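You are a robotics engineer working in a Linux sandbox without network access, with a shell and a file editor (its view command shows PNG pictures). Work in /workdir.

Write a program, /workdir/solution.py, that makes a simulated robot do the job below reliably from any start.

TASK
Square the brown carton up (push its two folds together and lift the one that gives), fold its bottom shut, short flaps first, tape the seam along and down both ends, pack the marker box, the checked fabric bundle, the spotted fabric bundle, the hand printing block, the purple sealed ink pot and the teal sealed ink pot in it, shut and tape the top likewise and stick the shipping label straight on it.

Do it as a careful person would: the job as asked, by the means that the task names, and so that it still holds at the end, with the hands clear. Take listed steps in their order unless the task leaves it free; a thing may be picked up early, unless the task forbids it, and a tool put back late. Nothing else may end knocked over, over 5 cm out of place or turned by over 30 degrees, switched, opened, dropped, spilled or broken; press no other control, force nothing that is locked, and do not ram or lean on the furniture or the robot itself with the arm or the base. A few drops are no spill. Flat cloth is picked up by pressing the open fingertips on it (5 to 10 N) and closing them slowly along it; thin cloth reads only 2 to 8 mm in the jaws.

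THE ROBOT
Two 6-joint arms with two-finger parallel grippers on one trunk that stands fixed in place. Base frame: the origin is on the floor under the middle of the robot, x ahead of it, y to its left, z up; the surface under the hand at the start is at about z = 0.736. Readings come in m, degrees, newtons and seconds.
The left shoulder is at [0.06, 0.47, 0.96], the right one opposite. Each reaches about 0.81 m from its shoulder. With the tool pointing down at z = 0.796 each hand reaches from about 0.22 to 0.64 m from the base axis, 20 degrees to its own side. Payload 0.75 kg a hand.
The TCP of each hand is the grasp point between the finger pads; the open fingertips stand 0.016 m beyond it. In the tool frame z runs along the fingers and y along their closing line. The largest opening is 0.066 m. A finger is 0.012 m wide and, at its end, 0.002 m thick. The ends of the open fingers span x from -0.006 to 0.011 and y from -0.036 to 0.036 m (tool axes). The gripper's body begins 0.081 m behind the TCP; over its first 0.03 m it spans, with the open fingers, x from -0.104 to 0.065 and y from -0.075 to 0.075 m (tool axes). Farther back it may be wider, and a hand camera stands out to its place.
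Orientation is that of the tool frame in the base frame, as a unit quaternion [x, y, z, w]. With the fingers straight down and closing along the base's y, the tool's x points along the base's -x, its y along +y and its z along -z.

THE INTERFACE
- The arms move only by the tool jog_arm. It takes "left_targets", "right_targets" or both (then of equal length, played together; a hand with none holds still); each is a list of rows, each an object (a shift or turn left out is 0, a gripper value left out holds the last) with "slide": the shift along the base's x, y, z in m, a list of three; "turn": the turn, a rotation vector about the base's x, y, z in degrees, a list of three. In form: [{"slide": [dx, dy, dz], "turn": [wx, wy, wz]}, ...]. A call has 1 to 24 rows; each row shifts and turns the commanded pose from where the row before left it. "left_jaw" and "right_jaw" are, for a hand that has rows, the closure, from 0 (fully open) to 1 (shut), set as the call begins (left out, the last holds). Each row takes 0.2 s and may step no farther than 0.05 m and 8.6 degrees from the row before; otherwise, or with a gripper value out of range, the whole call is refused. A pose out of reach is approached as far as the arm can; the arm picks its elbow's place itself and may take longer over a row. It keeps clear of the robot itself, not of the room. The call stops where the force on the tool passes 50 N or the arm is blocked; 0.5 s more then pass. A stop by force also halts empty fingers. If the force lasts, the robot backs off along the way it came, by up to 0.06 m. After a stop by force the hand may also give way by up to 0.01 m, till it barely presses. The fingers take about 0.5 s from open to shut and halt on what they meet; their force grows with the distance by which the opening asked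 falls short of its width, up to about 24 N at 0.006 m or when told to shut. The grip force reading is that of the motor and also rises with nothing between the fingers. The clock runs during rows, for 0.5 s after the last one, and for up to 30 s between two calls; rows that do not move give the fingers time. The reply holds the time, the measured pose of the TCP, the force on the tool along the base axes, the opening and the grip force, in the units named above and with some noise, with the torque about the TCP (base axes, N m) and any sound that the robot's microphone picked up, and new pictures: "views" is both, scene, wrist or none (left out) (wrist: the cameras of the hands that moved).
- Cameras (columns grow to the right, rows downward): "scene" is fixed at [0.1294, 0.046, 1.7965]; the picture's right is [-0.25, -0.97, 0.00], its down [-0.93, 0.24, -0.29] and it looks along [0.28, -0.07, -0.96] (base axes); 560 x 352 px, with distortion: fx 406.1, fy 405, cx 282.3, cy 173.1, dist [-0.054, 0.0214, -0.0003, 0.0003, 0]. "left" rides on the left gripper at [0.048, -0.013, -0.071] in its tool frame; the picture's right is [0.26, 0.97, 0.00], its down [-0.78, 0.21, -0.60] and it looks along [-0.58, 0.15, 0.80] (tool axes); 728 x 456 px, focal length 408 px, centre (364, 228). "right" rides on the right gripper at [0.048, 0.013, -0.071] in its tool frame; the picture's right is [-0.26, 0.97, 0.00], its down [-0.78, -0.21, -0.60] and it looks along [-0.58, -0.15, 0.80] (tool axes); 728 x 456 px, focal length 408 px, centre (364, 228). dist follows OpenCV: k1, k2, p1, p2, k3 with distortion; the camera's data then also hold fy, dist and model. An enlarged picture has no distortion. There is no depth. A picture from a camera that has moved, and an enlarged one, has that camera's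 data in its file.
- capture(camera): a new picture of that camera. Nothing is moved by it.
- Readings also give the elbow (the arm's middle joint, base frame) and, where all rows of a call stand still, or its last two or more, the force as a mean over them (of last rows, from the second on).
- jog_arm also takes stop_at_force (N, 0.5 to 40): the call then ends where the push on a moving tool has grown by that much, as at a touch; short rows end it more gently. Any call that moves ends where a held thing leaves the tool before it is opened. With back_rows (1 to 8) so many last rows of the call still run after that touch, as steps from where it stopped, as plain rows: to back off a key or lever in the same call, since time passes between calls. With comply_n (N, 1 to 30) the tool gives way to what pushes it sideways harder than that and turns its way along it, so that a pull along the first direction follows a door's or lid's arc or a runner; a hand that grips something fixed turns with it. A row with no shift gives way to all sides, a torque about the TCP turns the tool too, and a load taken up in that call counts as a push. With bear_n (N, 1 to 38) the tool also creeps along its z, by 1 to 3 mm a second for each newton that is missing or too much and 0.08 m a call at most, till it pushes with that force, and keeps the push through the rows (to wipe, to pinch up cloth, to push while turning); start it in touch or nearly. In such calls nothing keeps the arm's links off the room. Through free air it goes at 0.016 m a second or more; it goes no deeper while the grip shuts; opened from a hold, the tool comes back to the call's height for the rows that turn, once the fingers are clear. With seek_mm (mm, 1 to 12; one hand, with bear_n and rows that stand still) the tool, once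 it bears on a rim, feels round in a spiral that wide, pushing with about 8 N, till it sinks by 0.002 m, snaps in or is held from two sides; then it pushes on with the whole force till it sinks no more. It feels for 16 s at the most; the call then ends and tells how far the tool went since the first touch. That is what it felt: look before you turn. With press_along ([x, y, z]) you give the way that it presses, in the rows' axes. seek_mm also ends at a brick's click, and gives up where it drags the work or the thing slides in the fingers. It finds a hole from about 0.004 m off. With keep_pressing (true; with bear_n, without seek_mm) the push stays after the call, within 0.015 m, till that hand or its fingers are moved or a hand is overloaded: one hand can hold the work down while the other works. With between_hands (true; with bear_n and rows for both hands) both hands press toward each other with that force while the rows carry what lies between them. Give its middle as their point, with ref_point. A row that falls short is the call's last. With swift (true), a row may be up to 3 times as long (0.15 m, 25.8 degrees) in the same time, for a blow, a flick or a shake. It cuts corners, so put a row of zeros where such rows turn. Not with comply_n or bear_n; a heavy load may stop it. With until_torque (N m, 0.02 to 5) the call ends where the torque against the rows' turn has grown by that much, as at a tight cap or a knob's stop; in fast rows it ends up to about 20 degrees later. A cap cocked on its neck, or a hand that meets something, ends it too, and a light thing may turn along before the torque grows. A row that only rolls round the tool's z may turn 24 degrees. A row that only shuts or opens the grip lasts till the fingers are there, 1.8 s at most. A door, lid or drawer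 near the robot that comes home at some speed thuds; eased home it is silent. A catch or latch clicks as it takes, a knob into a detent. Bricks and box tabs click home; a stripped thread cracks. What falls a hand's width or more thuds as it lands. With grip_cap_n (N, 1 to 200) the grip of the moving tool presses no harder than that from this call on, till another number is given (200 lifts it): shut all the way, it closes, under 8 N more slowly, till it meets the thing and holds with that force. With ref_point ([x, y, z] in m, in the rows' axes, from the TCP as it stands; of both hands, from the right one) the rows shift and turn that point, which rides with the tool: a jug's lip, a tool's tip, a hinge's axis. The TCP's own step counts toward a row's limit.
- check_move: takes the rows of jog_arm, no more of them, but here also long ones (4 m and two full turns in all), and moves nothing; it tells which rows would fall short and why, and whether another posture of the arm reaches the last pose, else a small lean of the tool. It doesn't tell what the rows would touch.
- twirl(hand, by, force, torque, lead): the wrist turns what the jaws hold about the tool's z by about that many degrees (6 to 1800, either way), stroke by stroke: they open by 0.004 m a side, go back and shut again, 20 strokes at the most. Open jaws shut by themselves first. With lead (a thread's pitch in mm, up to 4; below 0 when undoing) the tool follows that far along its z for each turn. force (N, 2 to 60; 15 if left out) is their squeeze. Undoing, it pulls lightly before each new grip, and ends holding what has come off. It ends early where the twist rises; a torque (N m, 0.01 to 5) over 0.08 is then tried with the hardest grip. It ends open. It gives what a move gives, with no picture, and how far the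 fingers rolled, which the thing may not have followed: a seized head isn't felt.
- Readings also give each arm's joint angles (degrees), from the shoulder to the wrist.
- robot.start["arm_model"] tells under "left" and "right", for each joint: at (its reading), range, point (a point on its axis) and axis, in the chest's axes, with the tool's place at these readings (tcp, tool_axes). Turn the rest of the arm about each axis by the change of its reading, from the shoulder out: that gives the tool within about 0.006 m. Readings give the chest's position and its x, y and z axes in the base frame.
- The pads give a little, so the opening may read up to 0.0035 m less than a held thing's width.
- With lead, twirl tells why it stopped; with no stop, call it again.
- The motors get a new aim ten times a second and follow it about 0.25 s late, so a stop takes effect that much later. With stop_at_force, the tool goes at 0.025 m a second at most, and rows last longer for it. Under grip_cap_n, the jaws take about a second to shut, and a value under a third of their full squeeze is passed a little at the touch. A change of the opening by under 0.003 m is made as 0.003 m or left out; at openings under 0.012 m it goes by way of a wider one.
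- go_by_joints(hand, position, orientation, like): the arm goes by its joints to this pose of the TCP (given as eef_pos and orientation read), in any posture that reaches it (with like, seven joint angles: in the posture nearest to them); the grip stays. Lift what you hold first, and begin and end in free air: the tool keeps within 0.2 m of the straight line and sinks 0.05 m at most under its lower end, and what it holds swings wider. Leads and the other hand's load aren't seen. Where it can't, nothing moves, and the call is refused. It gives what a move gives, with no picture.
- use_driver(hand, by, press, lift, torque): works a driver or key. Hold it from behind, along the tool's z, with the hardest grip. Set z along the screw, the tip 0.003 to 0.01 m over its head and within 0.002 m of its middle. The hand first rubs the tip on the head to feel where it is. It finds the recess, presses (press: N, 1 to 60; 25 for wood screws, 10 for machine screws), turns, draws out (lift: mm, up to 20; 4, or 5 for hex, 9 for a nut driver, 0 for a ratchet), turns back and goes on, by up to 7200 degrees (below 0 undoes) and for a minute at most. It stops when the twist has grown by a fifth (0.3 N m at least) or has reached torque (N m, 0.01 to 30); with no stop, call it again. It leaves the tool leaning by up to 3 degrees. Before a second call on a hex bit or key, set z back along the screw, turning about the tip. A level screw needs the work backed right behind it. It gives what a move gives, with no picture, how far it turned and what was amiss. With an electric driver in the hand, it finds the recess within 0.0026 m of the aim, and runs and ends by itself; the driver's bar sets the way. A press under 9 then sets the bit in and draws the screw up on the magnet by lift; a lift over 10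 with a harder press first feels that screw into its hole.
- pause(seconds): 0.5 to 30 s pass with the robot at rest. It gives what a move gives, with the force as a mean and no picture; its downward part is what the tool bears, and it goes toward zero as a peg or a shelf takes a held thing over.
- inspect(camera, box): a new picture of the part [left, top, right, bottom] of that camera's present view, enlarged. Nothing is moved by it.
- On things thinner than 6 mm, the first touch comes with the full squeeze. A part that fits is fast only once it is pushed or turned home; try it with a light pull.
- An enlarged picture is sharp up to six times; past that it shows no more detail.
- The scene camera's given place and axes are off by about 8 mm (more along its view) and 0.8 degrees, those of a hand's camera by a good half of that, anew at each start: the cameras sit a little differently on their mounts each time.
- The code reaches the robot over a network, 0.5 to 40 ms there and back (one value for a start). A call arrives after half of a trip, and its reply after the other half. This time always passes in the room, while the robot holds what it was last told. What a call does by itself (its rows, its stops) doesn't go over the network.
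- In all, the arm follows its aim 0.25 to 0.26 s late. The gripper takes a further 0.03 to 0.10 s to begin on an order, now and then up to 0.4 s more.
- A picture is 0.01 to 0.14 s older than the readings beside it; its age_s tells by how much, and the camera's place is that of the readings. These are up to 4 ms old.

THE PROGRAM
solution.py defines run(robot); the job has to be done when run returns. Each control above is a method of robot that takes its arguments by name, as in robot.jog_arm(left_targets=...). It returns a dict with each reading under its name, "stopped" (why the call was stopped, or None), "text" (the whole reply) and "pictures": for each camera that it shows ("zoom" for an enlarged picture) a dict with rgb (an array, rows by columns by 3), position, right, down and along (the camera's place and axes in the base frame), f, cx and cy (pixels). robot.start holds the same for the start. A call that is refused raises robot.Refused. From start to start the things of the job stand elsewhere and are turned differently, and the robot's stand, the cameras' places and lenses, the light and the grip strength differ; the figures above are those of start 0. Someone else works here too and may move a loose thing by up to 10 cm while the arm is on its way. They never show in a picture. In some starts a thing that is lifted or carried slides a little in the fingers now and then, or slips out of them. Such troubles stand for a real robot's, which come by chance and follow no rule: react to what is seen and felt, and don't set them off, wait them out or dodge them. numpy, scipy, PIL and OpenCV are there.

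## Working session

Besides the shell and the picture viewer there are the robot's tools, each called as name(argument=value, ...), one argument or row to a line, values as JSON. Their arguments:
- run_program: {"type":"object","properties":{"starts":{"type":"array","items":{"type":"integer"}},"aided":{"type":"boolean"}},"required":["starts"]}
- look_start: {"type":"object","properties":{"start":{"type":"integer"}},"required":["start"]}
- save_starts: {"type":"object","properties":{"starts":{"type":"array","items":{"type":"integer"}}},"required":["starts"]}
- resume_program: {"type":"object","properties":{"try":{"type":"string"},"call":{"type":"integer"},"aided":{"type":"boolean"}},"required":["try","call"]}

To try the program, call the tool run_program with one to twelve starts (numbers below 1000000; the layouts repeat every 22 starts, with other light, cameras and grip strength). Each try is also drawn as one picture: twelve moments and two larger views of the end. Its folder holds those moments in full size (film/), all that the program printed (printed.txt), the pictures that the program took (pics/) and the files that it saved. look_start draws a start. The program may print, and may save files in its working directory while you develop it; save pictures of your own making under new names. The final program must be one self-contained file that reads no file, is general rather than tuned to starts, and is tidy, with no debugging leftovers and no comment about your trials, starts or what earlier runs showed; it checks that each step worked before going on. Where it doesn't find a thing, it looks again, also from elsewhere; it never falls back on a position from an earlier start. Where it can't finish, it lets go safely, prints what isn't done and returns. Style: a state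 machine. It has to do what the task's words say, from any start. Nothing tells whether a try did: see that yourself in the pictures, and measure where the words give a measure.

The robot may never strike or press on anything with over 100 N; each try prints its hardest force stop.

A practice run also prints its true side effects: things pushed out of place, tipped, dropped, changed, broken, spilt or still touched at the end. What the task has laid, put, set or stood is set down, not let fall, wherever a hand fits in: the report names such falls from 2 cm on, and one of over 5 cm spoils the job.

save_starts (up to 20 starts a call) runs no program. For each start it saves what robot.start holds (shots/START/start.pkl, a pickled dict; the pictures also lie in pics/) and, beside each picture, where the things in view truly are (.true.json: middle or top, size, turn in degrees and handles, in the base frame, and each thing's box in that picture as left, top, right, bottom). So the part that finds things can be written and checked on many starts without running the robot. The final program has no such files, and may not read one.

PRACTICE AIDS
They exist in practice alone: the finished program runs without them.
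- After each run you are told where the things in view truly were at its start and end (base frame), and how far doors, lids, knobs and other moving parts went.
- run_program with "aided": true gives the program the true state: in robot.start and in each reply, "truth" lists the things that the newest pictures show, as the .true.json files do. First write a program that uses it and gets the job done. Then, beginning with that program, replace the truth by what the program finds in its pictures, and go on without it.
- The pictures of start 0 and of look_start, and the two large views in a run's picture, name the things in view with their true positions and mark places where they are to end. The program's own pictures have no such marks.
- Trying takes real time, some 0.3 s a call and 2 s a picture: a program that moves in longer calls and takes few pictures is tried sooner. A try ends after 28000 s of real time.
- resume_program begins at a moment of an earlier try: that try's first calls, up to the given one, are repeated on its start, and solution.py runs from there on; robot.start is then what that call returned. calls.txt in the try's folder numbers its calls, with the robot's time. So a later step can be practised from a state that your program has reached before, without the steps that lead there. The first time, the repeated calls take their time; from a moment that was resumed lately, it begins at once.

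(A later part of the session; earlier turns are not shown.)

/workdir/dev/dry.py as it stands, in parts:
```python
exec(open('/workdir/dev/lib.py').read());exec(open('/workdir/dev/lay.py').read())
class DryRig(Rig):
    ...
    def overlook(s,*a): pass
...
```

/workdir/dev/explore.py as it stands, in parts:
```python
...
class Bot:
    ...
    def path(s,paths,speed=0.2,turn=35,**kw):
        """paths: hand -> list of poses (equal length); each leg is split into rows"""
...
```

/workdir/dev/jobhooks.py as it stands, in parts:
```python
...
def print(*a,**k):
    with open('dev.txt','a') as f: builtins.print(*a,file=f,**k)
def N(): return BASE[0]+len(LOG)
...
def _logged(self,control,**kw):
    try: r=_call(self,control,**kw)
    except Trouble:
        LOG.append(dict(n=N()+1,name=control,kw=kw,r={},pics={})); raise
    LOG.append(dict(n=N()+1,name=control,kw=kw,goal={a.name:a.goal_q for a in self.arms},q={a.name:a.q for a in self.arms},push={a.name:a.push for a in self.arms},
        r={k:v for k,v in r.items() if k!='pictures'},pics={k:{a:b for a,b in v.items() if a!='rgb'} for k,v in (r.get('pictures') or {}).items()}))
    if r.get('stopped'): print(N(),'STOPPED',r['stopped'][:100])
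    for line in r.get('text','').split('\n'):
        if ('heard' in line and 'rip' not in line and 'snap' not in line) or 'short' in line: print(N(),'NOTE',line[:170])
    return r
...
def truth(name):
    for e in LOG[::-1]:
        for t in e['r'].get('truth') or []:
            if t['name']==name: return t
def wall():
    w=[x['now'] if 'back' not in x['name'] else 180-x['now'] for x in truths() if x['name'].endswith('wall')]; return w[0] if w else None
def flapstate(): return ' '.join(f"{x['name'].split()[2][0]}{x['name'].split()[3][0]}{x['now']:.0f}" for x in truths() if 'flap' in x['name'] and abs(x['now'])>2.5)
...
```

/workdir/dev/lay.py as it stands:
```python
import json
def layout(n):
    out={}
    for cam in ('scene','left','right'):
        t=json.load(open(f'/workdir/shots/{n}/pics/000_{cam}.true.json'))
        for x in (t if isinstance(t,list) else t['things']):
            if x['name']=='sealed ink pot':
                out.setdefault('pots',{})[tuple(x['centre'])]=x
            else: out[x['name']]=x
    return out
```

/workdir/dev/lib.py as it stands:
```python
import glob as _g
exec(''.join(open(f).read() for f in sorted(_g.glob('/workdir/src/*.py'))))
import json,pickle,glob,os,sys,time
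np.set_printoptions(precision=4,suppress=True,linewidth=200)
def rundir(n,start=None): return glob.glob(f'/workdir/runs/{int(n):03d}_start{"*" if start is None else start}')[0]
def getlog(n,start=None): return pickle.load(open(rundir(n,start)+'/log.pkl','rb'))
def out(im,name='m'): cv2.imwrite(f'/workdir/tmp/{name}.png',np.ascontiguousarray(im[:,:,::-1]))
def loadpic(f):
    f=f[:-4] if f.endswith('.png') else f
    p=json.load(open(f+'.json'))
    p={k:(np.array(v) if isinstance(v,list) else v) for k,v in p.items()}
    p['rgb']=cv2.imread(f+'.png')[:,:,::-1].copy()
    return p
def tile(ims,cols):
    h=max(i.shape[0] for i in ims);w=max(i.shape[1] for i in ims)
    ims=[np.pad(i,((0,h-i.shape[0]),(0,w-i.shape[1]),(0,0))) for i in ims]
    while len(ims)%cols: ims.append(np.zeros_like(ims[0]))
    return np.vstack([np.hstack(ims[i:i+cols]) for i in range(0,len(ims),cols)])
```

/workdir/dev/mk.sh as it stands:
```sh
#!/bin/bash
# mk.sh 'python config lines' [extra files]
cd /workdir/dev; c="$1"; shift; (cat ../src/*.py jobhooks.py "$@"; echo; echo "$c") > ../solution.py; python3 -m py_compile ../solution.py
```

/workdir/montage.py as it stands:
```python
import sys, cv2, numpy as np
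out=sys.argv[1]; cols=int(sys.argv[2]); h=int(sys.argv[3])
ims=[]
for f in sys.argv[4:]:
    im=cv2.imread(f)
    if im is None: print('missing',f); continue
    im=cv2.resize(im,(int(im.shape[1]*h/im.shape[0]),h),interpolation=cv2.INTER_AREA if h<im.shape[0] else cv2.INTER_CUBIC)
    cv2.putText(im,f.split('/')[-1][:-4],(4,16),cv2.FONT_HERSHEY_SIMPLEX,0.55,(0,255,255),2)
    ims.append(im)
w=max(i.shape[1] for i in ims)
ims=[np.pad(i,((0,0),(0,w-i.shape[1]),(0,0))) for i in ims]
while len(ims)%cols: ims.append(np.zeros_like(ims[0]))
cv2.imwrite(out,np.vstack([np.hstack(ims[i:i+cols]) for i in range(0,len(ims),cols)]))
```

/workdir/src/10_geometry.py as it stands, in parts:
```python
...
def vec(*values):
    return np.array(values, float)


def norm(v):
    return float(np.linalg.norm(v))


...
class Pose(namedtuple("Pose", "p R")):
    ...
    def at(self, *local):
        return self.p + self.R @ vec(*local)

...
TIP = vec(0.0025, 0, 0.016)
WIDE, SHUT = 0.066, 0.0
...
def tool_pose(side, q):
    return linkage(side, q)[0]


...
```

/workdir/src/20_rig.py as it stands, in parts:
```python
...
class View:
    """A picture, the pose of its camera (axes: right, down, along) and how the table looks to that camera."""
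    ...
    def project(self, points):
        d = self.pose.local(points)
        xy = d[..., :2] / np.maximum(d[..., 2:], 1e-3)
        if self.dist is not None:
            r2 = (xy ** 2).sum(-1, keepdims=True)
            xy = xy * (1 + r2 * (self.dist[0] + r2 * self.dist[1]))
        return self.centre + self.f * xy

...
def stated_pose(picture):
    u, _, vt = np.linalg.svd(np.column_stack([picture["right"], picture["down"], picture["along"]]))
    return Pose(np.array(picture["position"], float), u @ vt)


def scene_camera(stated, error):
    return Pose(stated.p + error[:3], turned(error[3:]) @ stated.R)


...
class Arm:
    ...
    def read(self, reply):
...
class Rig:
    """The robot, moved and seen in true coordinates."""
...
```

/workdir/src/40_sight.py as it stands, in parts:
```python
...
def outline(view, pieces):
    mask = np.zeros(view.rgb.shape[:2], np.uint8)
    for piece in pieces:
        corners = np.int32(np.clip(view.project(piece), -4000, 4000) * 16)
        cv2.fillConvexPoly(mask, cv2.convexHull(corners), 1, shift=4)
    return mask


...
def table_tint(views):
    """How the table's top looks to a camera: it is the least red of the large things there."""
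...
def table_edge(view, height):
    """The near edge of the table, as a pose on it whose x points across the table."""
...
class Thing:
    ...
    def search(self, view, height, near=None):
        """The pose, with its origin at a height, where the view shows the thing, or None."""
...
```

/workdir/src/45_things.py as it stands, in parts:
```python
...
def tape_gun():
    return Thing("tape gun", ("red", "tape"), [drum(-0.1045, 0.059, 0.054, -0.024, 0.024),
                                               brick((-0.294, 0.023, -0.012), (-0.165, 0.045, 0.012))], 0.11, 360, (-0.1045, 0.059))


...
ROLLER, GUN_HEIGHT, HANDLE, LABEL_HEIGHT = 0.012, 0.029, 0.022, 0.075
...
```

View /workdir/tmp/m.png

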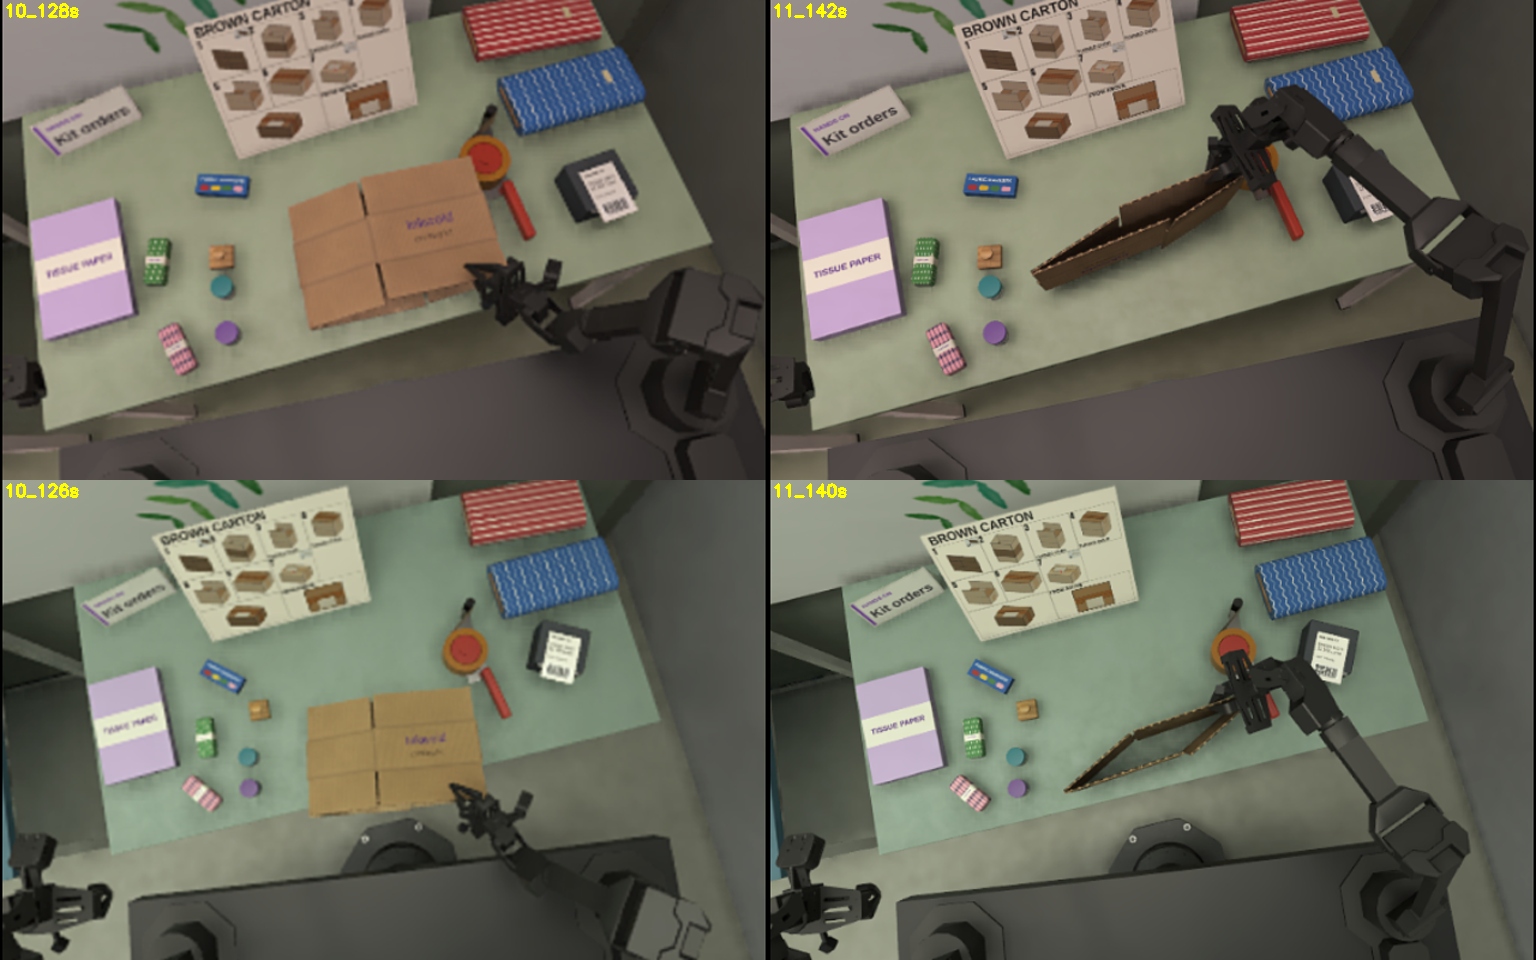

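```bash
cd /workdir; cat > dev/fine.py <<'EOF'

FINE_ROWS=4
_drive=Rig.drive
def _fine(self,arms,control,**kw):
    Rig.MAX_ROWS=FINE_ROWS
    try: _drive(self,arms,control,**kw)
    finally:
        keep=self.reply
        v=self.overlook(FINE_AT,0.28); cv2.imwrite(f'f{N():03d}.png',v.rgb[:,:,::-1]); self.reply=keep
        t=truth('brown carton')
        print(f"     {N()} th {wall() and round(wall())} c {np.round(t['centre'],3)} yaw {t['yaw']} tilt {t['tilt']} z {t['foot_top_z']} {flapstate()}",*[np.round(keep[a.name+'_ft_force']) for a in arms])
Rig.drive=_fine
FINE_AT=vec(0.44,-0.05,0.85)
EOF
dev/mk.sh "RESUME=('071_start3','stand_up');STOP='hold_square';Rig.MAX_ROWS=4" fine.py; python3 - <<'EOF'
import pickle
L=pickle.load(open('/workdir/runs/071_start3/log.pkl','rb'))
for t in L[-1]['r']['truth']:
    if 'carton' in t['name']: print(t)
EOF
```

```text
{'name': 'brown carton', 'centre': [0.406, 0.077, 0.873], 'size': [0.24, 0.101, 0.004], 'yaw': -78.0, 'tilt': 83, 'foot_top_z': [0.822, 0.924]}
{'name': 'brown carton inside', 'top': [0.484, 0.094, 0.928], 'size': [0.228, 0.158], 'yaw': -78.0}
{'name': 'brown carton right bottom flap', 'centre': [0.451, -0.123, 0.963], 'handles': [[0.434, -0.1, 0.996]], 'moves': 'turns', 'axis': [-0.4, 0.92, -0.02], 'pivot': [0.459, -0.12, 0.92], 'now': -4.3, 'shut_open': [90.0, 0.0]}
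{'name': 'brown carton back bottom flap', 'centre': [0.471, -0.08, 0.97], 'handles': [[0.48, -0.118, 1.005]], 'moves': 'turns', 'axis': [0.21, -0.98, -0.01], 'pivot': [0.471, -0.08, 0.927], 'now': -7.7, 'shut_open': [90.0, 0.0]}
{'name': 'brown carton right wall', 'centre': [0.465, -0.119, 0.874], 'moves': 'turns', 'axis': [-0.12, -0.03, 0.99], 'pivot': [0.433, -0.04, 0.872], 'now': 11.3, 'shut_open': [90.0, 0.0]}
{'name': 'brown carton back wall', 'centre': [0.477, -0.078, 0.877], 'moves': 'turns', 'axis': [-0.12, -0.03, 0.99], 'pivot': [0.501, -0.196, 0.876], 'now': 168.7, 'shut_open': [90.0, 0.0]}
{'name': 'brown carton right top flap', 'centre': [0.477, -0.116, 0.785], 'handles': [[0.482, -0.114, 0.75]], 'moves': 'turns', 'axis': [0.4, -0.92, 0.02], 'pivot': [0.471, -0.117, 0.827], 'now': 1.5, 'shut_open': [90.0, 0.0]}
{'name': 'brown carton back top flap', 'centre': [0.489, -0.075, 0.784], 'handles': [[0.494, -0.074, 0.749]], 'moves': 'turns', 'axis': [-0.21, 0.98, 0.01], 'pivot': [0.483, -0.077, 0.826], 'now': -1.3, 'shut_open': [90.0, 0.0]}
{'name': 'brown carton front bottom flap', 'centre': [0.394, 0.074, 0.966], 'handles': [[0.382, 0.111, 1.001]], 'moves': 'turns', 'axis': [-0.21, 0.98, 0.01], 'pivot': [0.4, 0.075, 0.923], 'now': 0.1, 'shut_open': [90.0, 0.0]}
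```

resume_program(
  try="071_start3",
  call=95,
  aided=true,
)

```text
start 3: the program ran to its end; ended at 146 s after 47 calls; force stops 1, the hardest at 50 N; side effects: kit carton back bottom is still touched; picture: runs/072_start3/film.png
truly, at the start (base frame, m): brown carton middle [0.456, 0.062, 0.742], turned -102.0 degrees; marker box middle [0.657, 0.293, 0.751], turned -104.0 degrees; brown carton inside top [0.412, 0.071, 0.829], turned -102.0 degrees; checked fabric bundle middle [0.325, 0.412, 0.757], turned -70.0 degrees; spotted fabric bundle middle [0.51, 0.44, 0.757], turned -100.0 degrees; hand printing block middle [0.497, 0.31, 0.762], turned -96.0 degrees; sealed ink pot middle [0.335, 0.31, 0.761], turned -51.0 degrees; sealed ink pot middle [0.427, 0.311, 0.761], turned -79.0 degrees; shipping label middle [0.462, -0.485, 0.816], turned -81.0 degrees; brown carton back bottom flap middle [0.33, -0.085, 0.752], turned to 0.0 degrees (shut 90.0, open 0.0); brown carton back wall middle [0.421, -0.104, 0.752], turned to 178.0 degrees (shut 90.0, open 0.0); brown carton front bottom flap middle [0.364, 0.081, 0.742], turned to 0.0 degrees (shut 90.0, open 0.0); brown carton left bottom flap middle [0.375, 0.115, 0.749], turned to 0.0 degrees (shut 90.0, open 0.0); brown carton left wall middle [0.463, 0.097, 0.749], turned to 2.0 degrees (shut 90.0, open 0.0); brown carton back top flap middle [0.513, -0.123, 0.752], turned to 0.0 degrees (shut 90.0, open 0.0); brown carton front top flap middle [0.548, 0.043, 0.742], turned to 0.0 degrees (shut 90.0, open 0.0)
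truly, at the end (base frame, m): brown carton middle [0.41, -0.002, 0.86], turned -82.0 degrees; marker box middle [0.657, 0.293, 0.751], turned -104.0 degrees; brown carton inside top [0.471, 0.006, 0.936], turned -82.0 degrees; checked fabric bundle middle [0.325, 0.412, 0.757], turned -70.0 degrees; spotted fabric bundle middle [0.51, 0.44, 0.757], turned -100.0 degrees; hand printing block middle [0.497, 0.31, 0.762], turned -96.0 degrees; sealed ink pot middle [0.335, 0.31, 0.761], turned -51.0 degrees; sealed ink pot middle [0.427, 0.311, 0.761], turned -79.0 degrees; shipping label middle [0.462, -0.485, 0.816], turned -81.0 degrees; brown carton back bottom flap middle [0.504, -0.113, 0.997], turned to -7.8 degrees (shut 90.0, open 0.0); brown carton right bottom flap middle [0.451, -0.181, 0.966], turned to -0.8 degrees (shut 90.0, open 0.0); brown carton back wall middle [0.536, -0.109, 0.909], turned to 136.4 degrees (shut 90.0, open 0.0); brown carton right wall middle [0.488, -0.176, 0.884], turned to 43.6 degrees (shut 90.0, open 0.0); brown carton back top flap middle [0.575, -0.104, 0.824], turned to -1.4 degrees (shut 90.0, open 0.0); brown carton right top flap middle [0.526, -0.169, 0.803], turned to 3.1 degrees (shut 90.0, open 0.0); brown carton front bottom flap middle [0.372, -0.007, 0.945], turned to 0.1 degrees (shut 90.0, open 0.0)
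truly, parts that move: brown carton back bottom flap turns from 90 (shut) to 0 (open) degrees: 0 at the start, -18.1 to 0 on the way, -7.8 at the end; brown carton back wall turns from 90 (shut) to 0 (open) degrees: 178 at the start, 57.7 to 178 on the way, 136.4 at the end; brown carton front bottom flap turns from 90 (shut) to 0 (open) degrees: 0 at the start, 0 to 0.1 on the way, 0.1 at the end; brown carton left bottom flap turns from 90 (shut) to 0 (open) degrees: 0 at the start, 0 to 0.1 on the way, 0.1 at the end; brown carton left wall turns from 90 (shut) to 0 (open) degrees: 2 at the start, 2 to 122.3 on the way, 51.5 at the end; brown carton back top flap turns from 90 (shut) to 0 (open) degrees: 0 at the start, -1.5 to 0 on the way, -1.4 at the end; brown carton front top flap turns from 90 (shut) to 0 (open) degrees: 0 at the start, 0 to 1.3 on the way, 1.3 at the end; brown carton left top flap turns from 90 (shut) to 0 (open) degrees: 0 at the start, 0 to 0.1 on the way, 0.1 at the end
```

```bash
cd /workdir; cat $(ls -dt runs/* | head -1)/dev.txt
```

```text
== 95 stand_up t=118 k=1.25
     97 th 32 c [0.452 0.03  0.742] yaw -90.0 tilt 0 z [0.741, 0.744]  [2. 0. 6.]
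     99 th 32 c [0.452 0.03  0.742] yaw -90.0 tilt 0 z [0.741, 0.744]  [ 1. -0.  4.]
     101 th 32 c [0.452 0.03  0.742] yaw -90.0 tilt 0 z [0.741, 0.744]  [2. 0. 4.]
     103 th 32 c [0.452 0.03  0.742] yaw -90.0 tilt 0 z [0.741, 0.744]  [2. 0. 5.]
     105 th 32 c [0.452 0.03  0.742] yaw -90.0 tilt 0 z [0.741, 0.744]  [3. 0. 5.]
     107 th 32 c [0.452 0.03  0.742] yaw -90.0 tilt 0 z [0.741, 0.744]  [-2. -2.  5.]
     109 th 32 c [0.45  0.031 0.742] yaw -88.0 tilt 0 z [0.741, 0.744]  [-5. -5.  4.]
     111 th 22 c [0.451 0.042 0.745] yaw -89.0 tilt 3 z [0.741, 0.749] bb-18 [-1. -4.  5.]
     113 th 23 c [0.446 0.041 0.753] yaw -89.0 tilt 6 z [0.746, 0.761] bb-12 [3. 3. 5.]
     115 th 28 c [0.443 0.038 0.751] yaw -88.0 tilt 5 z [0.745, 0.757] bb-10 [2. 4. 4.]
     117 th 45 c [0.432 0.015 0.778] yaw -90.0 tilt 13 z [0.755, 0.801] bb-8 [  1.   2. -10.]
     119 th 52 c [0.431 0.003 0.8  ] yaw -91.0 tilt 21 z [0.765, 0.835] bb-7 [ -1.   1. -10.]
     121 th 59 c [ 0.425 -0.008  0.817] yaw -92.0 tilt 27 z [0.774, 0.86] bb-7 [ 0.  1. -9.]
     123 th 59 c [ 0.414 -0.008  0.827] yaw -92.0 tilt 32 z [0.78, 0.873] bb-7 [-0.  2. -9.]
     125 th 56 c [ 0.397 -0.007  0.844] yaw -91.0 tilt 42 z [0.795, 0.892] bb-8 [-7. -5. -2.]
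     127 th 58 c [ 0.389 -0.006  0.845] yaw -88.0 tilt 45 z [0.797, 0.894] bb-10 [-7. -6. -2.]
     129 th 56 c [ 0.387 -0.007  0.845] yaw -85.0 tilt 49 z [0.799, 0.89] bb-12 [-7. -6. -1.]
     131 th 49 c [ 0.393 -0.005  0.848] yaw -82.0 tilt 56 z [0.805, 0.891] bb-12 [-7. -8.  4.]
     133 th 48 c [ 0.406 -0.003  0.857] yaw -82.0 tilt 63 z [0.811, 0.903] bb-9 rt3 [ -4. -10.  11.]
     135 th 47 c [ 0.404 -0.003  0.856] yaw -81.0 tilt 64 z [0.808, 0.903] bb-9 rt3 [ 11. -11.  30.]
     137 th 46 c [ 0.406 -0.003  0.857] yaw -81.0 tilt 65 z [0.809, 0.904] bb-7 rt4 [ 12. -13.  38.]
     139 th 44 c [ 0.407 -0.002  0.857] yaw -81.0 tilt 65 z [0.809, 0.905] bb-6 rt4 [ 16. -14.  44.]
140 STOPPED stopped in row 1 (right hand): the force on the tool passed its limit at 50 N (the readings are from
     141 th 44 c [ 0.41  -0.002  0.86 ] yaw -82.0 tilt 66 z [0.813, 0.907] bb-8 rt3 [-3. -3. -0.]
stand_up: stopped in row 1 (right hand): the force on the tool passed its limit at 50 N (the readings are from after the stop); the commanded pose is now the measured one
       bb-8 rt3
end 142
```

```bash
cd /workdir; d=runs/072_start3; python3 montage.py tmp/m.png 3 380 $d/f111.png $d/f119.png $d/f125.png $d/f131.png $d/f135.png $d/f141.png
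```

```text
(no output)
```

View /workdir/tmp/m.png

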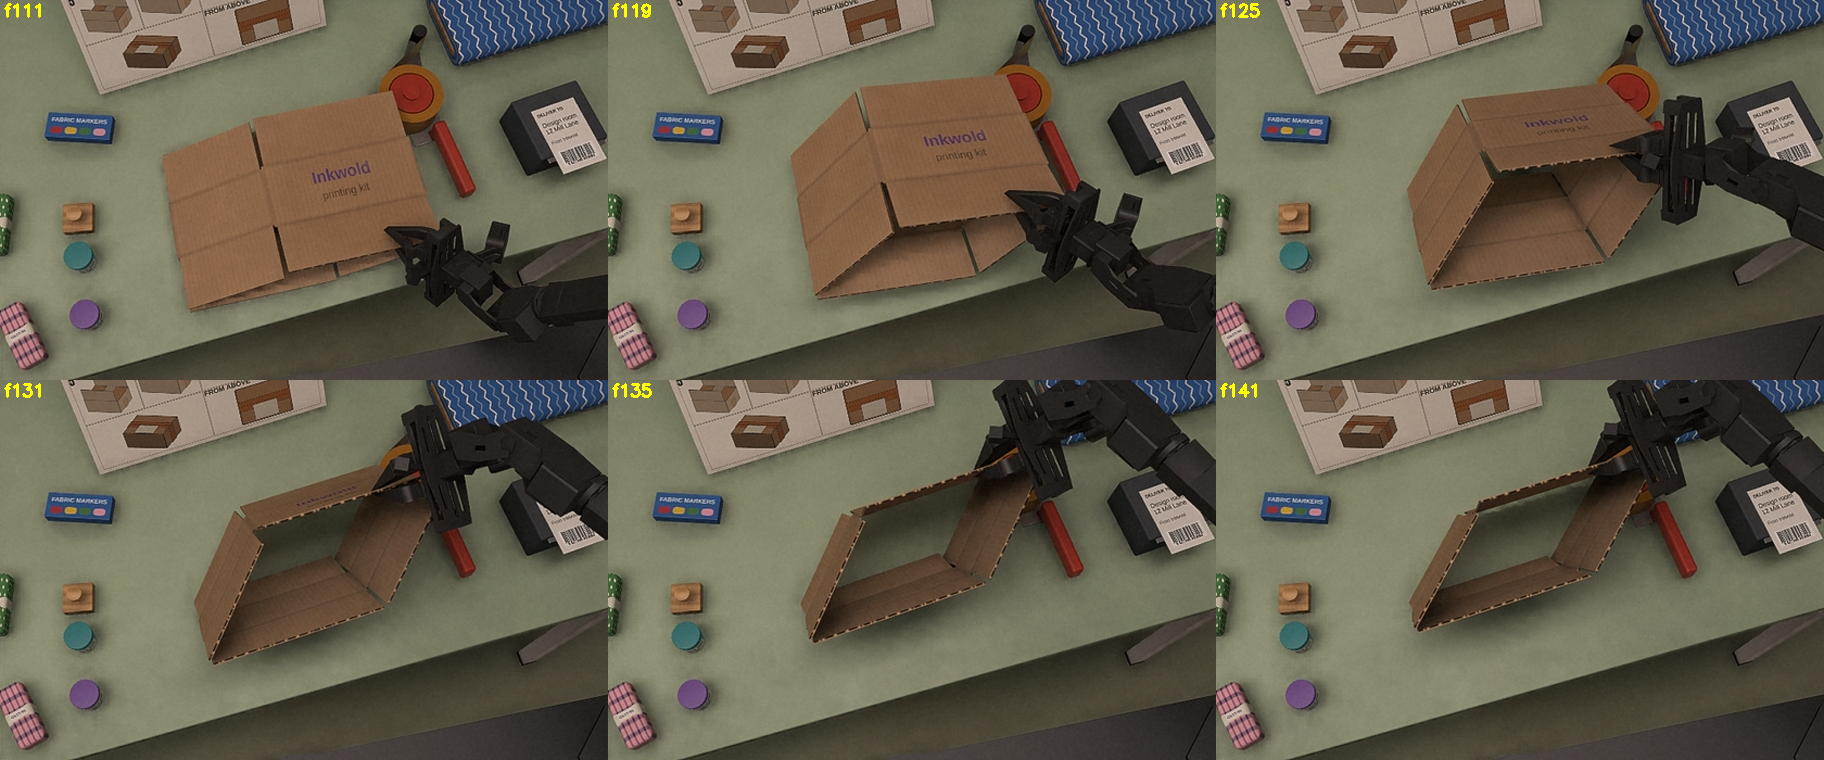

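```bash
cd /workdir; cat > dev/q1.py <<'EOF'
exec(open('/workdir/dev/lib.py').read())
def aimtrace(L,name):
    aim=None;o={}
    for e in L:
        r=e['r']
        if e['name']=='go_by_joints' and e['kw']['hand']==name: aim=np.array(e['kw']['position'])
        for row in e['kw'].get(name+'_targets',[]): aim=aim+row['slide'] if aim is not None else None
        if name+'_eef_pos' in r and aim is not None: o[e['n']]=aim-np.array(r[name+'_eef_pos'])
        if r.get('stopped'): aim=np.array(r[name+'_eef_pos'])
    return o
if __name__=='__main__':
  for st in (0,3,4,10):
    L=getlog(71,st); A={n:aimtrace(L,n) for n in ('left','right')}
    print('start',st)
    for e in L[66:82]:
        if e['name']!='jog_arm': continue
        s=f"{e['n']}"
        for n,side in (('left',1),('right',-1)):
            tip=tool_pose(side,e['q'][n]).at(*(TIP+side*WIDE/2*Y)); g=tool_pose(side,e['goal'][n]).at(*(TIP+side*WIDE/2*Y))
            s+=f" | {norm(e['push'][n]):4.0f} tip {tip.round(4)} e {((tip-g)*1000).round(1)} aim {(A[n][e['n']]*1000).round()} F {np.round(e['r'][n+'_ft_force'])}"
        print(s)
  print(getlog(71,10)[75]['r']['text'][:600])
EOF
python3 dev/q1.py | sed 's/  */ /g'
```

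```text
start 0
67 | 0 tip [0.4321 0.1767 0.7387] e [ 0.8 0.6 -1.8] aim [ 7. -3. 19.] F [ 8. -6. -8.] | 0 tip [ 0.4278 -0.254 0.7471] e [ 0.1 -0.2 -1.2] aim [ 9. 4. 18.] F [ 2. 1. -7.]
68 | 0 tip [0.4299 0.1744 0.7373] e [-1.3 2.3 -1.2] aim [ 6. -5. 6.] F [-9. 6. 4.] | 0 tip [ 0.4274 -0.2485 0.7454] e [-0.3 1.3 -0.9] aim [6. 2. 7.] F [-9. -5. 3.]
69 | 0 tip [0.4314 0.1719 0.7389] e [ 0.1 -0.1 0.4] aim [ 5. -4. 6.] F [-10. 7. 3.] | 0 tip [ 0.4272 -0.25 0.7465] e [-0.5 -0.2 0.2] aim [10. 3. 18.] F [ 1. 2. -8.]
70 | 0 tip [0.4321 0.1656 0.7381] e [ 1. 1.5 -0.4] aim [ 4. -6. 7.] F [-11. 9. 4.] | 0 tip [ 0.4276 -0.2452 0.747 ] e [-0.1 -3.4 0.8] aim [5. 5. 6.] F [-9. -6. 2.]
71 | 6 tip [0.4326 0.1656 0.7382] e [ 1.4 -0.5 -0.4] aim [ -2. -18. 20.] F [ 8. -1. -5.] | 6 tip [ 0.4274 -0.2447 0.7472] e [-0.4 -0.9 0.9] aim [-1. 15. 14.] F [ 8. 0. -3.]
72 | 13 tip [0.4327 0.1654 0.7383] e [ 1.5 -0.7 -0.2] aim [-13. -36. 25.] F [10. 6. -6.] | 13 tip [ 0.4273 -0.2443 0.7473] e [-0.4 -0.5 1. ] aim [-8. 31. 17.] F [ 7. -8. -2.]
73 | 19 tip [0.433 0.1651 0.7385] e [ 1.8 -1. -0. ] aim [-22. -51. 29.] F [ 6. 15. -4.] | 19 tip [ 0.4272 -0.2442 0.7473] e [-0.5 -0.4 1. ] aim [-14. 45. 20.] F [ 1. -17. -2.]
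74 | 19 tip [0.4333 0.1649 0.7383] e [ 2.1 -1.2 -1.9] aim [-21. -50. 32.] F [14. 8. -9.] | 19 tip [ 0.4284 -0.2439 0.7536] e [ 0.6 -0.6 -0.3] aim [-15. 46. 25.] F [ 10. -12. -6.]
75 | 19 tip [0.4327 0.1647 0.7394] e [ 1.5 -1.4 -2.8] aim [-21. -49. 33.] F [ 16. 8. -11.] | 19 tip [ 0.4286 -0.2439 0.7592] e [ 0.8 -1. 0.9] aim [-16. 47. 24.] F [ 11. -12. -7.]
76 | 19 tip [0.4318 0.1647 0.7429] e [ 0.6 -1.3 -3.9] aim [-20. -49. 34.] F [15. 10. -9.] | 19 tip [ 0.43 -0.2434 0.7653] e [ 2.3 -1.2 1.3] aim [-18. 46. 24.] F [ 12. -13. -6.]
77 | 16 tip [0.4328 0.1643 0.7526] e [ 1.7 -1.3 -2.9] aim [-17. -41. 30.] F [14. 7. -8.] | 16 tip [ 0.4292 -0.2427 0.7703] e [ 1.5 -1.5 0.9] aim [-13. 40. 22.] F [ 12. -10. -4.]
78 | 13 tip [0.4317 0.1634 0.7657] e [ 0.5 -1.1 -1.6] aim [-13. -33. 27.] F [13. 4. -8.] | 13 tip [ 0.4302 -0.2421 0.7726] e [ 2.4 -1.6 -0.2] aim [-10. 32. 22.] F [11. -8. -5.]
79 | 10 tip [0.4324 0.1623 0.7761] e [ 1.2 -0.7 -1.6] aim [-10. -26. 25.] F [11. 2. -7.] | 10 tip [ 0.4301 -0.2417 0.7769] e [ 2.3 -2.1 -0.2] aim [-7. 25. 20.] F [11. -6. -5.]
80 | 8 tip [0.4397 0.1614 0.7859] e [ 8.7 11. -1.8] aim [-15. -32. 24.] F [11. 7. -5.] | 8 tip [ 0.4343 -0.2385 0.7862] e [ 6.4 -12.3 -0. ] aim [-9. 32. 21.] F [ 6. -10. -5.]
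81 | 6 tip [0.445 0.1599 0.7947] e [14.1 19. -2.7] aim [-18. -35. 24.] F [11. 10. -4.] | 6 tip [ 0.436 -0.2358 0.7943] e [ 8. -20.1 -0.6] aim [-12. 34. 19.] F [ 8. -11. -2.]
82 | 5 tip [0.4498 0.1578 0.803 ] e [18.9 24.4 -2.3] aim [-22. -38. 23.] F [11. 11. -2.] | 5 tip [ 0.4406 -0.233 0.802 ] e [ 12.6 -25.7 0.1] aim [-16. 37. 18.] F [ 8. -13. 0.]
start 3
67 | 0 tip [0.4834 0.1877 0.7401] e [-1.6 0.4 7.1] aim [ 3. 1. -3.] F [-10. 7. 19.] | 0 tip [ 0.3933 -0.2325 0.7417] e [-0. 0.2 0.4] aim [4. 3. 4.] F [-2. -2. 5.]
68 | 0 tip [0.4838 0.1876 0.74 ] e [-1.3 0.3 11.1] aim [ 3. 0. -6.] F [-12. 8. 23.] | 0 tip [ 0.3936 -0.2326 0.7416] e [0.3 0.1 4.3] aim [ 3. 3. -0.] F [-9. -8. 14.]
69 | 0 tip [0.4826 0.1883 0.7444] e [-2.5 1. 0.1] aim [ 7. -1. 18.] F [12. -8. -7.] | 0 tip [ 0.3931 -0.2324 0.754 ] e [-0.3 0.3 -0.3] aim [ 7. 5. 16.] F [ 0. 0. -8.]
70 | 0 tip [0.4826 0.1851 0.7434] e [-1.6 1.7 1.1] aim [ 5. -3. 6.] F [-12. 8. 4.] | 0 tip [ 0.3927 -0.2285 0.7519] e [-1.5 0.3 -0.3] aim [5. 3. 5.] F [-7. -5. 2.]
71 | 0 tip [0.4839 0.1821 0.7419] e [-0.3 -1.3 -0.4] aim [ 5. -2. 7.] F [-11. 8. 3.] | 0 tip [ 0.3944 -0.2285 0.752 ] e [ 0.2 0.3 -0.2] aim [ 6. 4. 14.] F [ 5. 5. -7.]
72 | 0 tip [0.4827 0.183 0.7408] e [-1.5 -0.4 -1.5] aim [ 9. -2. 20.] F [13. -9. -7.] | 0 tip [ 0.3945 -0.2285 0.7523] e [0.3 0.2 0.1] aim [ 5. 4. 14.] F [ 6. 4. -7.]
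73 | 0 tip [0.4841 0.1827 0.7433] e [-0.2 -0.7 1. ] aim [11. -3. 23.] F [-0. -0. -7.] | 0 tip [ 0.3945 -0.2285 0.7523] e [0.3 0.2 0.1] aim [ 5. 4. 14.] F [ 6. 4. -6.]
74 | 0 tip [0.4825 0.1771 0.7434] e [0. 1.5 1.1] aim [ 6. -4. 7.] F [-11. 7. 3.] | 0 tip [ 0.397 -0.2217 0.7525] e [ 1.1 -0.7 0.2] aim [4. 4. 5.] F [-8. -6. 3.]
75 | 6 tip [0.4826 0.177 0.7431] e [-0.4 -0.5 0.8] aim [ -6. -20. 16.] F [ 9. -0. -1.] | 6 tip [ 0.3968 -0.2206 0.7528] e [1.3 2.3 0.6] aim [ 2. 12. 17.] F [10. 4. -8.]
76 | 13 tip [0.4825 0.1771 0.743 ] e [-0.4 -0.5 0.7] aim [-21. -43. 19.] F [16. 5. -1.] | 13 tip [ 0.3972 -0.2205 0.7531] e [1.7 2.4 0.8] aim [-2. 26. 21.] F [ 7. -3. -8.]
77 | 19 tip [0.4825 0.1772 0.7429] e [-0.5 -0.4 0.6] aim [-36. -61. 22.] F [10. 15. 1.] | 19 tip [ 0.3977 -0.2205 0.7536] e [2.2 2.4 1.3] aim [-6. 38. 25.] F [ 6. -9. -10.]
78 | 19 tip [0.4837 0.1756 0.743 ] e [ 0.7 -1.9 -0.9] aim [-34. -61. 30.] F [20. 9. -7.] | 19 tip [ 0.3987 -0.2214 0.7609] e [3.1 1. 0.9] aim [-9. 39. 26.] F [ 6. -12. -9.]
79 | 19 tip [0.4824 0.1762 0.7432] e [-0.5 -1.3 -2.8] aim [-33. -61. 32.] F [20. 10. -9.] | 19 tip [ 0.3983 -0.2208 0.7653] e [2.7 1.2 1. ] aim [-8. 38. 26.] F [ 7. -9. -8.]
80 | 19 tip [0.4838 0.1757 0.7494] e [ 0.9 -1.7 -1.2] aim [-35. -60. 30.] F [18. 10. -9.] | 19 tip [ 0.3982 -0.22 0.771 ] e [2.4 1.3 1.1] aim [-8. 38. 26.] F [ 7. -9. -4.]
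81 | 16 tip [0.4828 0.1755 0.7566] e [-0. -1.5 -2.7] aim [-28. -51. 30.] F [16. 8. -8.] | 16 tip [ 0.399 -0.2192 0.7759] e [3. 1.3 0.5] aim [-6. 31. 24.] F [ 7. -8. -5.]
82 | 13 tip [0.4838 0.1743 0.7694] e [ 1.1 -1.7 -1.6] aim [-23. -41. 27.] F [16. 5. -7.] | 13 tip [ 0.3992 -0.2186 0.7795] e [3. 1.2 0.7] aim [-4. 25. 21.] F [ 8. -5. -5.]
start 4
67 | 0 tip [0.3321 0.2118 0.7299] e [ 1.7 -0.2 7.7] aim [ 5. -4. -3.] F [-13. 13. 28.] | 0 tip [ 0.421 -0.2077 0.7331] e [2.7 1.1 2.6] aim [4. 4. 5.] F [-5. -4. 4.]
68 | 0 tip [0.3331 0.2119 0.7351] e [ 2.8 -0.1 0.8] aim [ 4. -4. 12.] F [ 5. -4. -8.] | 0 tip [ 0.4194 -0.2077 0.7473] e [1.2 1.1 1.5] aim [ 7. 6. 18.] F [ 3. 2. -8.]
69 | 0 tip [0.3335 0.2077 0.7333] e [ 2.3 -0.3 1.1] aim [ 3. -4. 4.] F [-6. 6. 3.] | 0 tip [ 0.4193 -0.2038 0.746 ] e [1.9 1.1 2.2] aim [4. 4. 5.] F [-8. -5. 4.]
70 | 0 tip [0.3324 0.2077 0.7324] e [ 1.2 -0.4 0.1] aim [-1. -1. 1.] F [ 1. -1. 5.] | 0 tip [ 0.4189 -0.2043 0.7431] e [ 1.5 0.6 -0.7] aim [-2. 0. 3.] F [1. 0. 3.]
71 | 0 tip [0.3313 0.208 0.7321] e [ 0.1 -0.1 -0.1] aim [ 0. -1. 2.] F [1. 0. 4.] | 0 tip [ 0.4157 -0.2059 0.7423] e [-1.7 -0.9 -1.5] aim [ 3. 3. 17.] F [ 9. 6. -8.]
72 | 0 tip [0.3313 0.2079 0.7321] e [ 0.1 -0.2 -0.1] aim [ 0. -1. 2.] F [ 2. -0. 4.] | 0 tip [ 0.4174 -0.2053 0.7439] e [-0. -0.4 0.2] aim [ 4. 4. 16.] F [10. 8. -7.]
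73 | 0 tip [0.3326 0.1996 0.7331] e [-0.3 -0.7 0.9] aim [ 3. -4. 3.] F [-6. 6. 2.] | 0 tip [ 0.4153 -0.1985 0.7443] e [-0.5 -1.4 0.6] aim [3. 5. 7.] F [-9. -6. 3.]
74 | 6 tip [0.3311 0.1937 0.7351] e [-1.4 -8.5 2.8] aim [ 5. -5. 12.] F [ 8. -7. -6.] | 6 tip [ 0.4067 -0.1866 0.7441] e [-9.4 12.4 0.3] aim [ 4. 4. 13.] F [ 7. 6. -4.]
75 | 13 tip [0.3276 0.1853 0.7373] e [ -4.8 -16.9 5.1] aim [ 8. -7. 15.] F [ 1. 0. -6.] | 13 tip [ 0.3943 -0.1703 0.7444] e [-21.9 28.7 0.6] aim [ 5. 5. 16.] F [ 4. 1. -3.]
76 | 19 tip [0.327 0.1764 0.7405] e [ -5.5 -25.8 8.2] aim [ 8. -8. 16.] F [ 1. 0. -6.] | 19 tip [ 0.383 -0.1568 0.7446] e [-33.2 42.2 0.8] aim [ 7. 6. 18.] F [ 3. 3. -5.]
77 | 19 tip [0.3303 0.1727 0.7463] e [ -2.1 -29.5 12.4] aim [ 5. -3. 12.] F [ 8. -7. -7.] | 19 tip [ 0.384 -0.1535 0.7577] e [-32.1 45.1 6.3] aim [ 6. 5. 18.] F [ 2. 3. -7.]
78 | 19 tip [0.3294 0.1726 0.7474] e [ -3.1 -29.6 11.5] aim [ 6. -2. 12.] F [ 7. -8. -7.] | 19 tip [ 0.3841 -0.1532 0.7608] e [-31.9 44.9 5. ] aim [ 6. 5. 19.] F [ 3. 4. -8.]
79 | 19 tip [0.3298 0.1736 0.7517] e [ -2.6 -28.5 11.2] aim [ 4. -2. 12.] F [ 7. -7. -7.] | 19 tip [ 0.3843 -0.151 0.7689] e [-31.5 46.4 7.5] aim [ 5. 3. 16.] F [10. 8. -6.]
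80 | 16 tip [0.3302 0.1778 0.7587] e [ -2.3 -23.9 9.5] aim [ 4. -1. 11.] F [ 7. -7. -6.] | 16 tip [ 0.3899 -0.1583 0.7739] e [-25.8 38.3 6.9] aim [ 4. 3. 15.] F [ 6. 7. -6.]
81 | 13 tip [0.3293 0.1815 0.7681] e [ -3.5 -19.1 7.1] aim [ 3. -1. 11.] F [ 6. -6. -7.] | 13 tip [ 0.3943 -0.1653 0.7767] e [-21.2 30.5 6.4] aim [ 5. 4. 15.] F [ 9. 8. -6.]
82 | 10 tip [0.3296 0.1837 0.7764] e [ -3.5 -15.5 5. ] aim [ 4. -0. 11.] F [ 6. -7. -7.] | 10 tip [ 0.3995 -0.1702 0.7797] e [-15.8 24.8 5.2] aim [ 3. 2. 15.] F [ 9. 8. -8.]
start 10
67 | 0 tip [0.4814 0.1529 0.7408] e [ 0.3 2.8 -0.7] aim [ 6. -3. 21.] F [14. -9. -8.] | 0 tip [ 0.3537 -0.262 0.7478] e [ 0.2 -1.6 -1.6] aim [ 4. 2. 12.] F [ 6. 3. -8.]
68 | 0 tip [0.4804 0.1488 0.7392] e [ 0.5 2.5 -0.3] aim [ 5. -4. 8.] F [-13. 8. 3.] | 0 tip [ 0.3551 -0.2579 0.7467] e [ 0.4 -1.3 -0.6] aim [4. 3. 5.] F [-7. -5. 3.]
69 | 0 tip [0.481 0.1476 0.7398] e [1. 1.3 0.2] aim [ 3. -5. 8.] F [-12. 7. 3.] | 0 tip [ 0.3547 -0.2577 0.7476] e [ 0. -1.1 0.2] aim [ 7. 6. 14.] F [-0. -0. -9.]
70 | 0 tip [0.4804 0.1464 0.739 ] e [ 0.5 0.1 -0.6] aim [ 5. -5. 21.] F [ 16. -10. -8.] | 0 tip [ 0.3544 -0.2564 0.748 ] e [-0.3 0.1 0.7] aim [ 7. 6. 13.] F [ 0. -2. -7.]
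71 | 0 tip [0.4803 0.1464 0.7395] e [ 0.4 0.1 -0.1] aim [ 5. -5. 21.] F [ 17. -11. -6.] | 0 tip [ 0.3544 -0.2564 0.748 ] e [-0.3 0.1 0.7] aim [ 7. 6. 13.] F [-0. -1. -7.]
72 | 0 tip [0.4795 0.1409 0.741 ] e [2. 2.2 1.5] aim [ 1. -6. 7.] F [-12. 10. 4.] | 0 tip [ 0.3569 -0.251 0.748 ] e [-0.2 -2.1 0.6] aim [3. 6. 4.] F [-8. -8. 4.]
73 | 6 tip [0.4795 0.1414 0.7406] e [1.4 0.9 1.1] aim [-12. -23. 16.] F [16. -3. -2.] | 6 tip [ 0.3583 -0.2505 0.7482] e [1.8 0.3 0.8] aim [ 3. 12. 14.] F [ 7. 1. -4.]
74 | 13 tip [0.4792 0.1416 0.7406] e [1.1 1.1 1.1] aim [-30. -46. 20.] F [14. 6. -2.] | 13 tip [ 0.3585 -0.2504 0.7482] e [2. 0.5 0.8] aim [ 2. 23. 19.] F [ 5. -6. -7.]
75 | 19 tip [0.479 0.1416 0.7406] e [0.9 1. 1. ] aim [-47. -65. 22.] F [12. 15. -0.] | 19 tip [ 0.3585 -0.2503 0.7483] e [2. 0.6 0.9] aim [ 2. 32. 24.] F [ 1. -14. -6.]
76 | 19 tip [0.4792 0.1413 0.7406] e [ 1.1 0.7 -0.6] aim [-44. -66. 32.] F [-4. 1. 0.] | 19 tip [ 0.358 -0.2513 0.7478] e [ 1.4 -0.9 -7.2] aim [ 1. 33. 33.] F [-2. -2. -1.]
clock: 91.0
left_eef_pos: [0.4745, 0.12, 0.7666]
left_orientation: [0.125, 0.982, -0.134, -0.037]
left_ft_force: [-3.5, 1.2, 0.3]
left_ft_torque: [-0.18, -0.24, 0.08]
left_opening: 0.066
left_grip_force: 0.1
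left_joint angles: [34.5, 50.0, 0.0, 69.7, 18.4, 58.4, 10.5]
left_elbow: [0.281, 0.318, 1.1069]
right_eef_pos: [0.3726, -0.2192, 0.7725]
right_orientation: [0.178, 0.977, 0.117, 0.022]
right_ft_force: [-2.4, -1.7, -0.8]
right_ft_torque: [0.12, -0.23, -0.08]
right_opening: 0.066
right_grip_force: 0.1
right_joint angles: [35.0, 25.0, 0.0, 118.1, 17.2, 26.5, 40.9]
right_elbow: [0.2081, -0.366
```

```bash
cd /workdir; ls shots; cat > dev/q2.py <<'EOF'
exec(open('/workdir/dev/lib.py').read());exec(open('/workdir/dev/lay.py').read())
G={};ims=[]
for n in range(22):
    if not os.path.exists(f'/workdir/shots/{n}'): continue
    pic=pickle.load(open(f'/workdir/shots/{n}/start.pkl','rb'))['pictures']['scene']; l=layout(n)
    T=json.load(open(f'/workdir/shots/{n}/pics/000_scene.true.json')); T=T if isinstance(T,list) else T['things']
    P=np.array([t['centre'] for t in T if 'centre' in t and 'box' in t and 'carton' not in t['name']]); B=np.array([t['box'] for t in T if 'centre' in t and 'box' in t and 'carton' not in t['name']],float)
    c=(B[:,:2]+B[:,2:])/2-0.5
    f=lambda e:np.r_[(View(pic,scene_camera(stated_pose(pic),np.r_[0,0,0,e])).project(P)-c).ravel(),e*0.5]
    e=optimize.least_squares(f,np.zeros(3),loss='cauchy').x
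    v=View(pic,scene_camera(stated_pose(pic),np.r_[0,0,0,e])); v.tint=table_tint([v]); z=l['brown carton']['foot_top_z'][0]
    g=tape_gun(); p=g.search(v,z+GUN_HEIGHT); ed=table_edge(v,z)
    G[n]=dict(gun=p and (*p.p,p.yaw),edge=(*ed.p,ed.yaw))
    im=v.rgb.copy()
    if p: cv2.drawContours(im,cv2.findContours(outline(v,g.at(p)),0,2)[0],-1,(0,255,255),1)
    cv2.putText(im,str(n),(100,40),0,1,(255,255,0),2); ims.append(im[20:300,90:500])
    print(n,p and (p.p.round(3),round(p.yaw)),ed.p.round(3),round(ed.yaw))
pickle.dump(G,open('/workdir/tmp/guns.pkl','wb')); out(tile(ims,5))
EOF
python3 dev/q2.py
```

```text
0
1
10
11
12
13
14
15
16
17
18
19
2
3
4
5
6
7
8
9
0 (array([ 0.604, -0.385,  0.765]), 3) [0.253 0.    0.736] 0
1 (array([ 0.665, -0.342,  0.763]), 9) [0.279 0.024 0.734] 5
2 (array([ 0.653, -0.373,  0.763]), 6) [0.28  0.012 0.734] 2
3 (array([ 0.708, -0.303,  0.77 ]), 8) [0.276 0.024 0.741] 5
4 (array([ 0.705, -0.349,  0.76 ]), 2) [0.249 0.024 0.731] 6
5 (array([ 0.619, -0.392,  0.762]), 2) [ 0.274 -0.007  0.733] -2
6 (array([ 0.592, -0.412,  0.766]), -1) [ 0.273 -0.024  0.737] -5
7 (array([ 0.597, -0.409,  0.767]), 1) [ 0.262 -0.011  0.738] -2
8 (array([ 0.65 , -0.298,  0.772]), 10) [0.264 0.028 0.743] 6
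9 (array([ 0.649, -0.341,  0.761]), 1) [0.283 0.015 0.732] 3
10 (array([ 0.578, -0.439,  0.766]), -10) [ 0.255 -0.02   0.737] -4
11 (array([ 0.644, -0.457,  0.761]), -15) [ 0.261 -0.027  0.732] -6
12 (array([ 0.627, -0.368,  0.764]), 0) [0.268 0.    0.735] 0
13 (array([ 0.787, -0.256,  0.771]), 16) [0.346 0.043 0.742] 7
14 None [0.267 0.026 0.73 ] 6
15 (array([ 0.599, -0.442,  0.764]), 0) [ 0.278 -0.029  0.735] -6
16 (array([ 0.613, -0.385,  0.762]), 3) [ 0.271 -0.007  0.733] -2
17 (array([ 0.606, -0.471,  0.763]), -8) [ 0.278 -0.032  0.734] -6
18 (array([ 0.578, -0.439,  0.763]), 0) [ 0.255 -0.025  0.734] -6
19 (array([ 0.637, -0.348,  0.772]), 5) [0.277 0.007 0.743] 2
```

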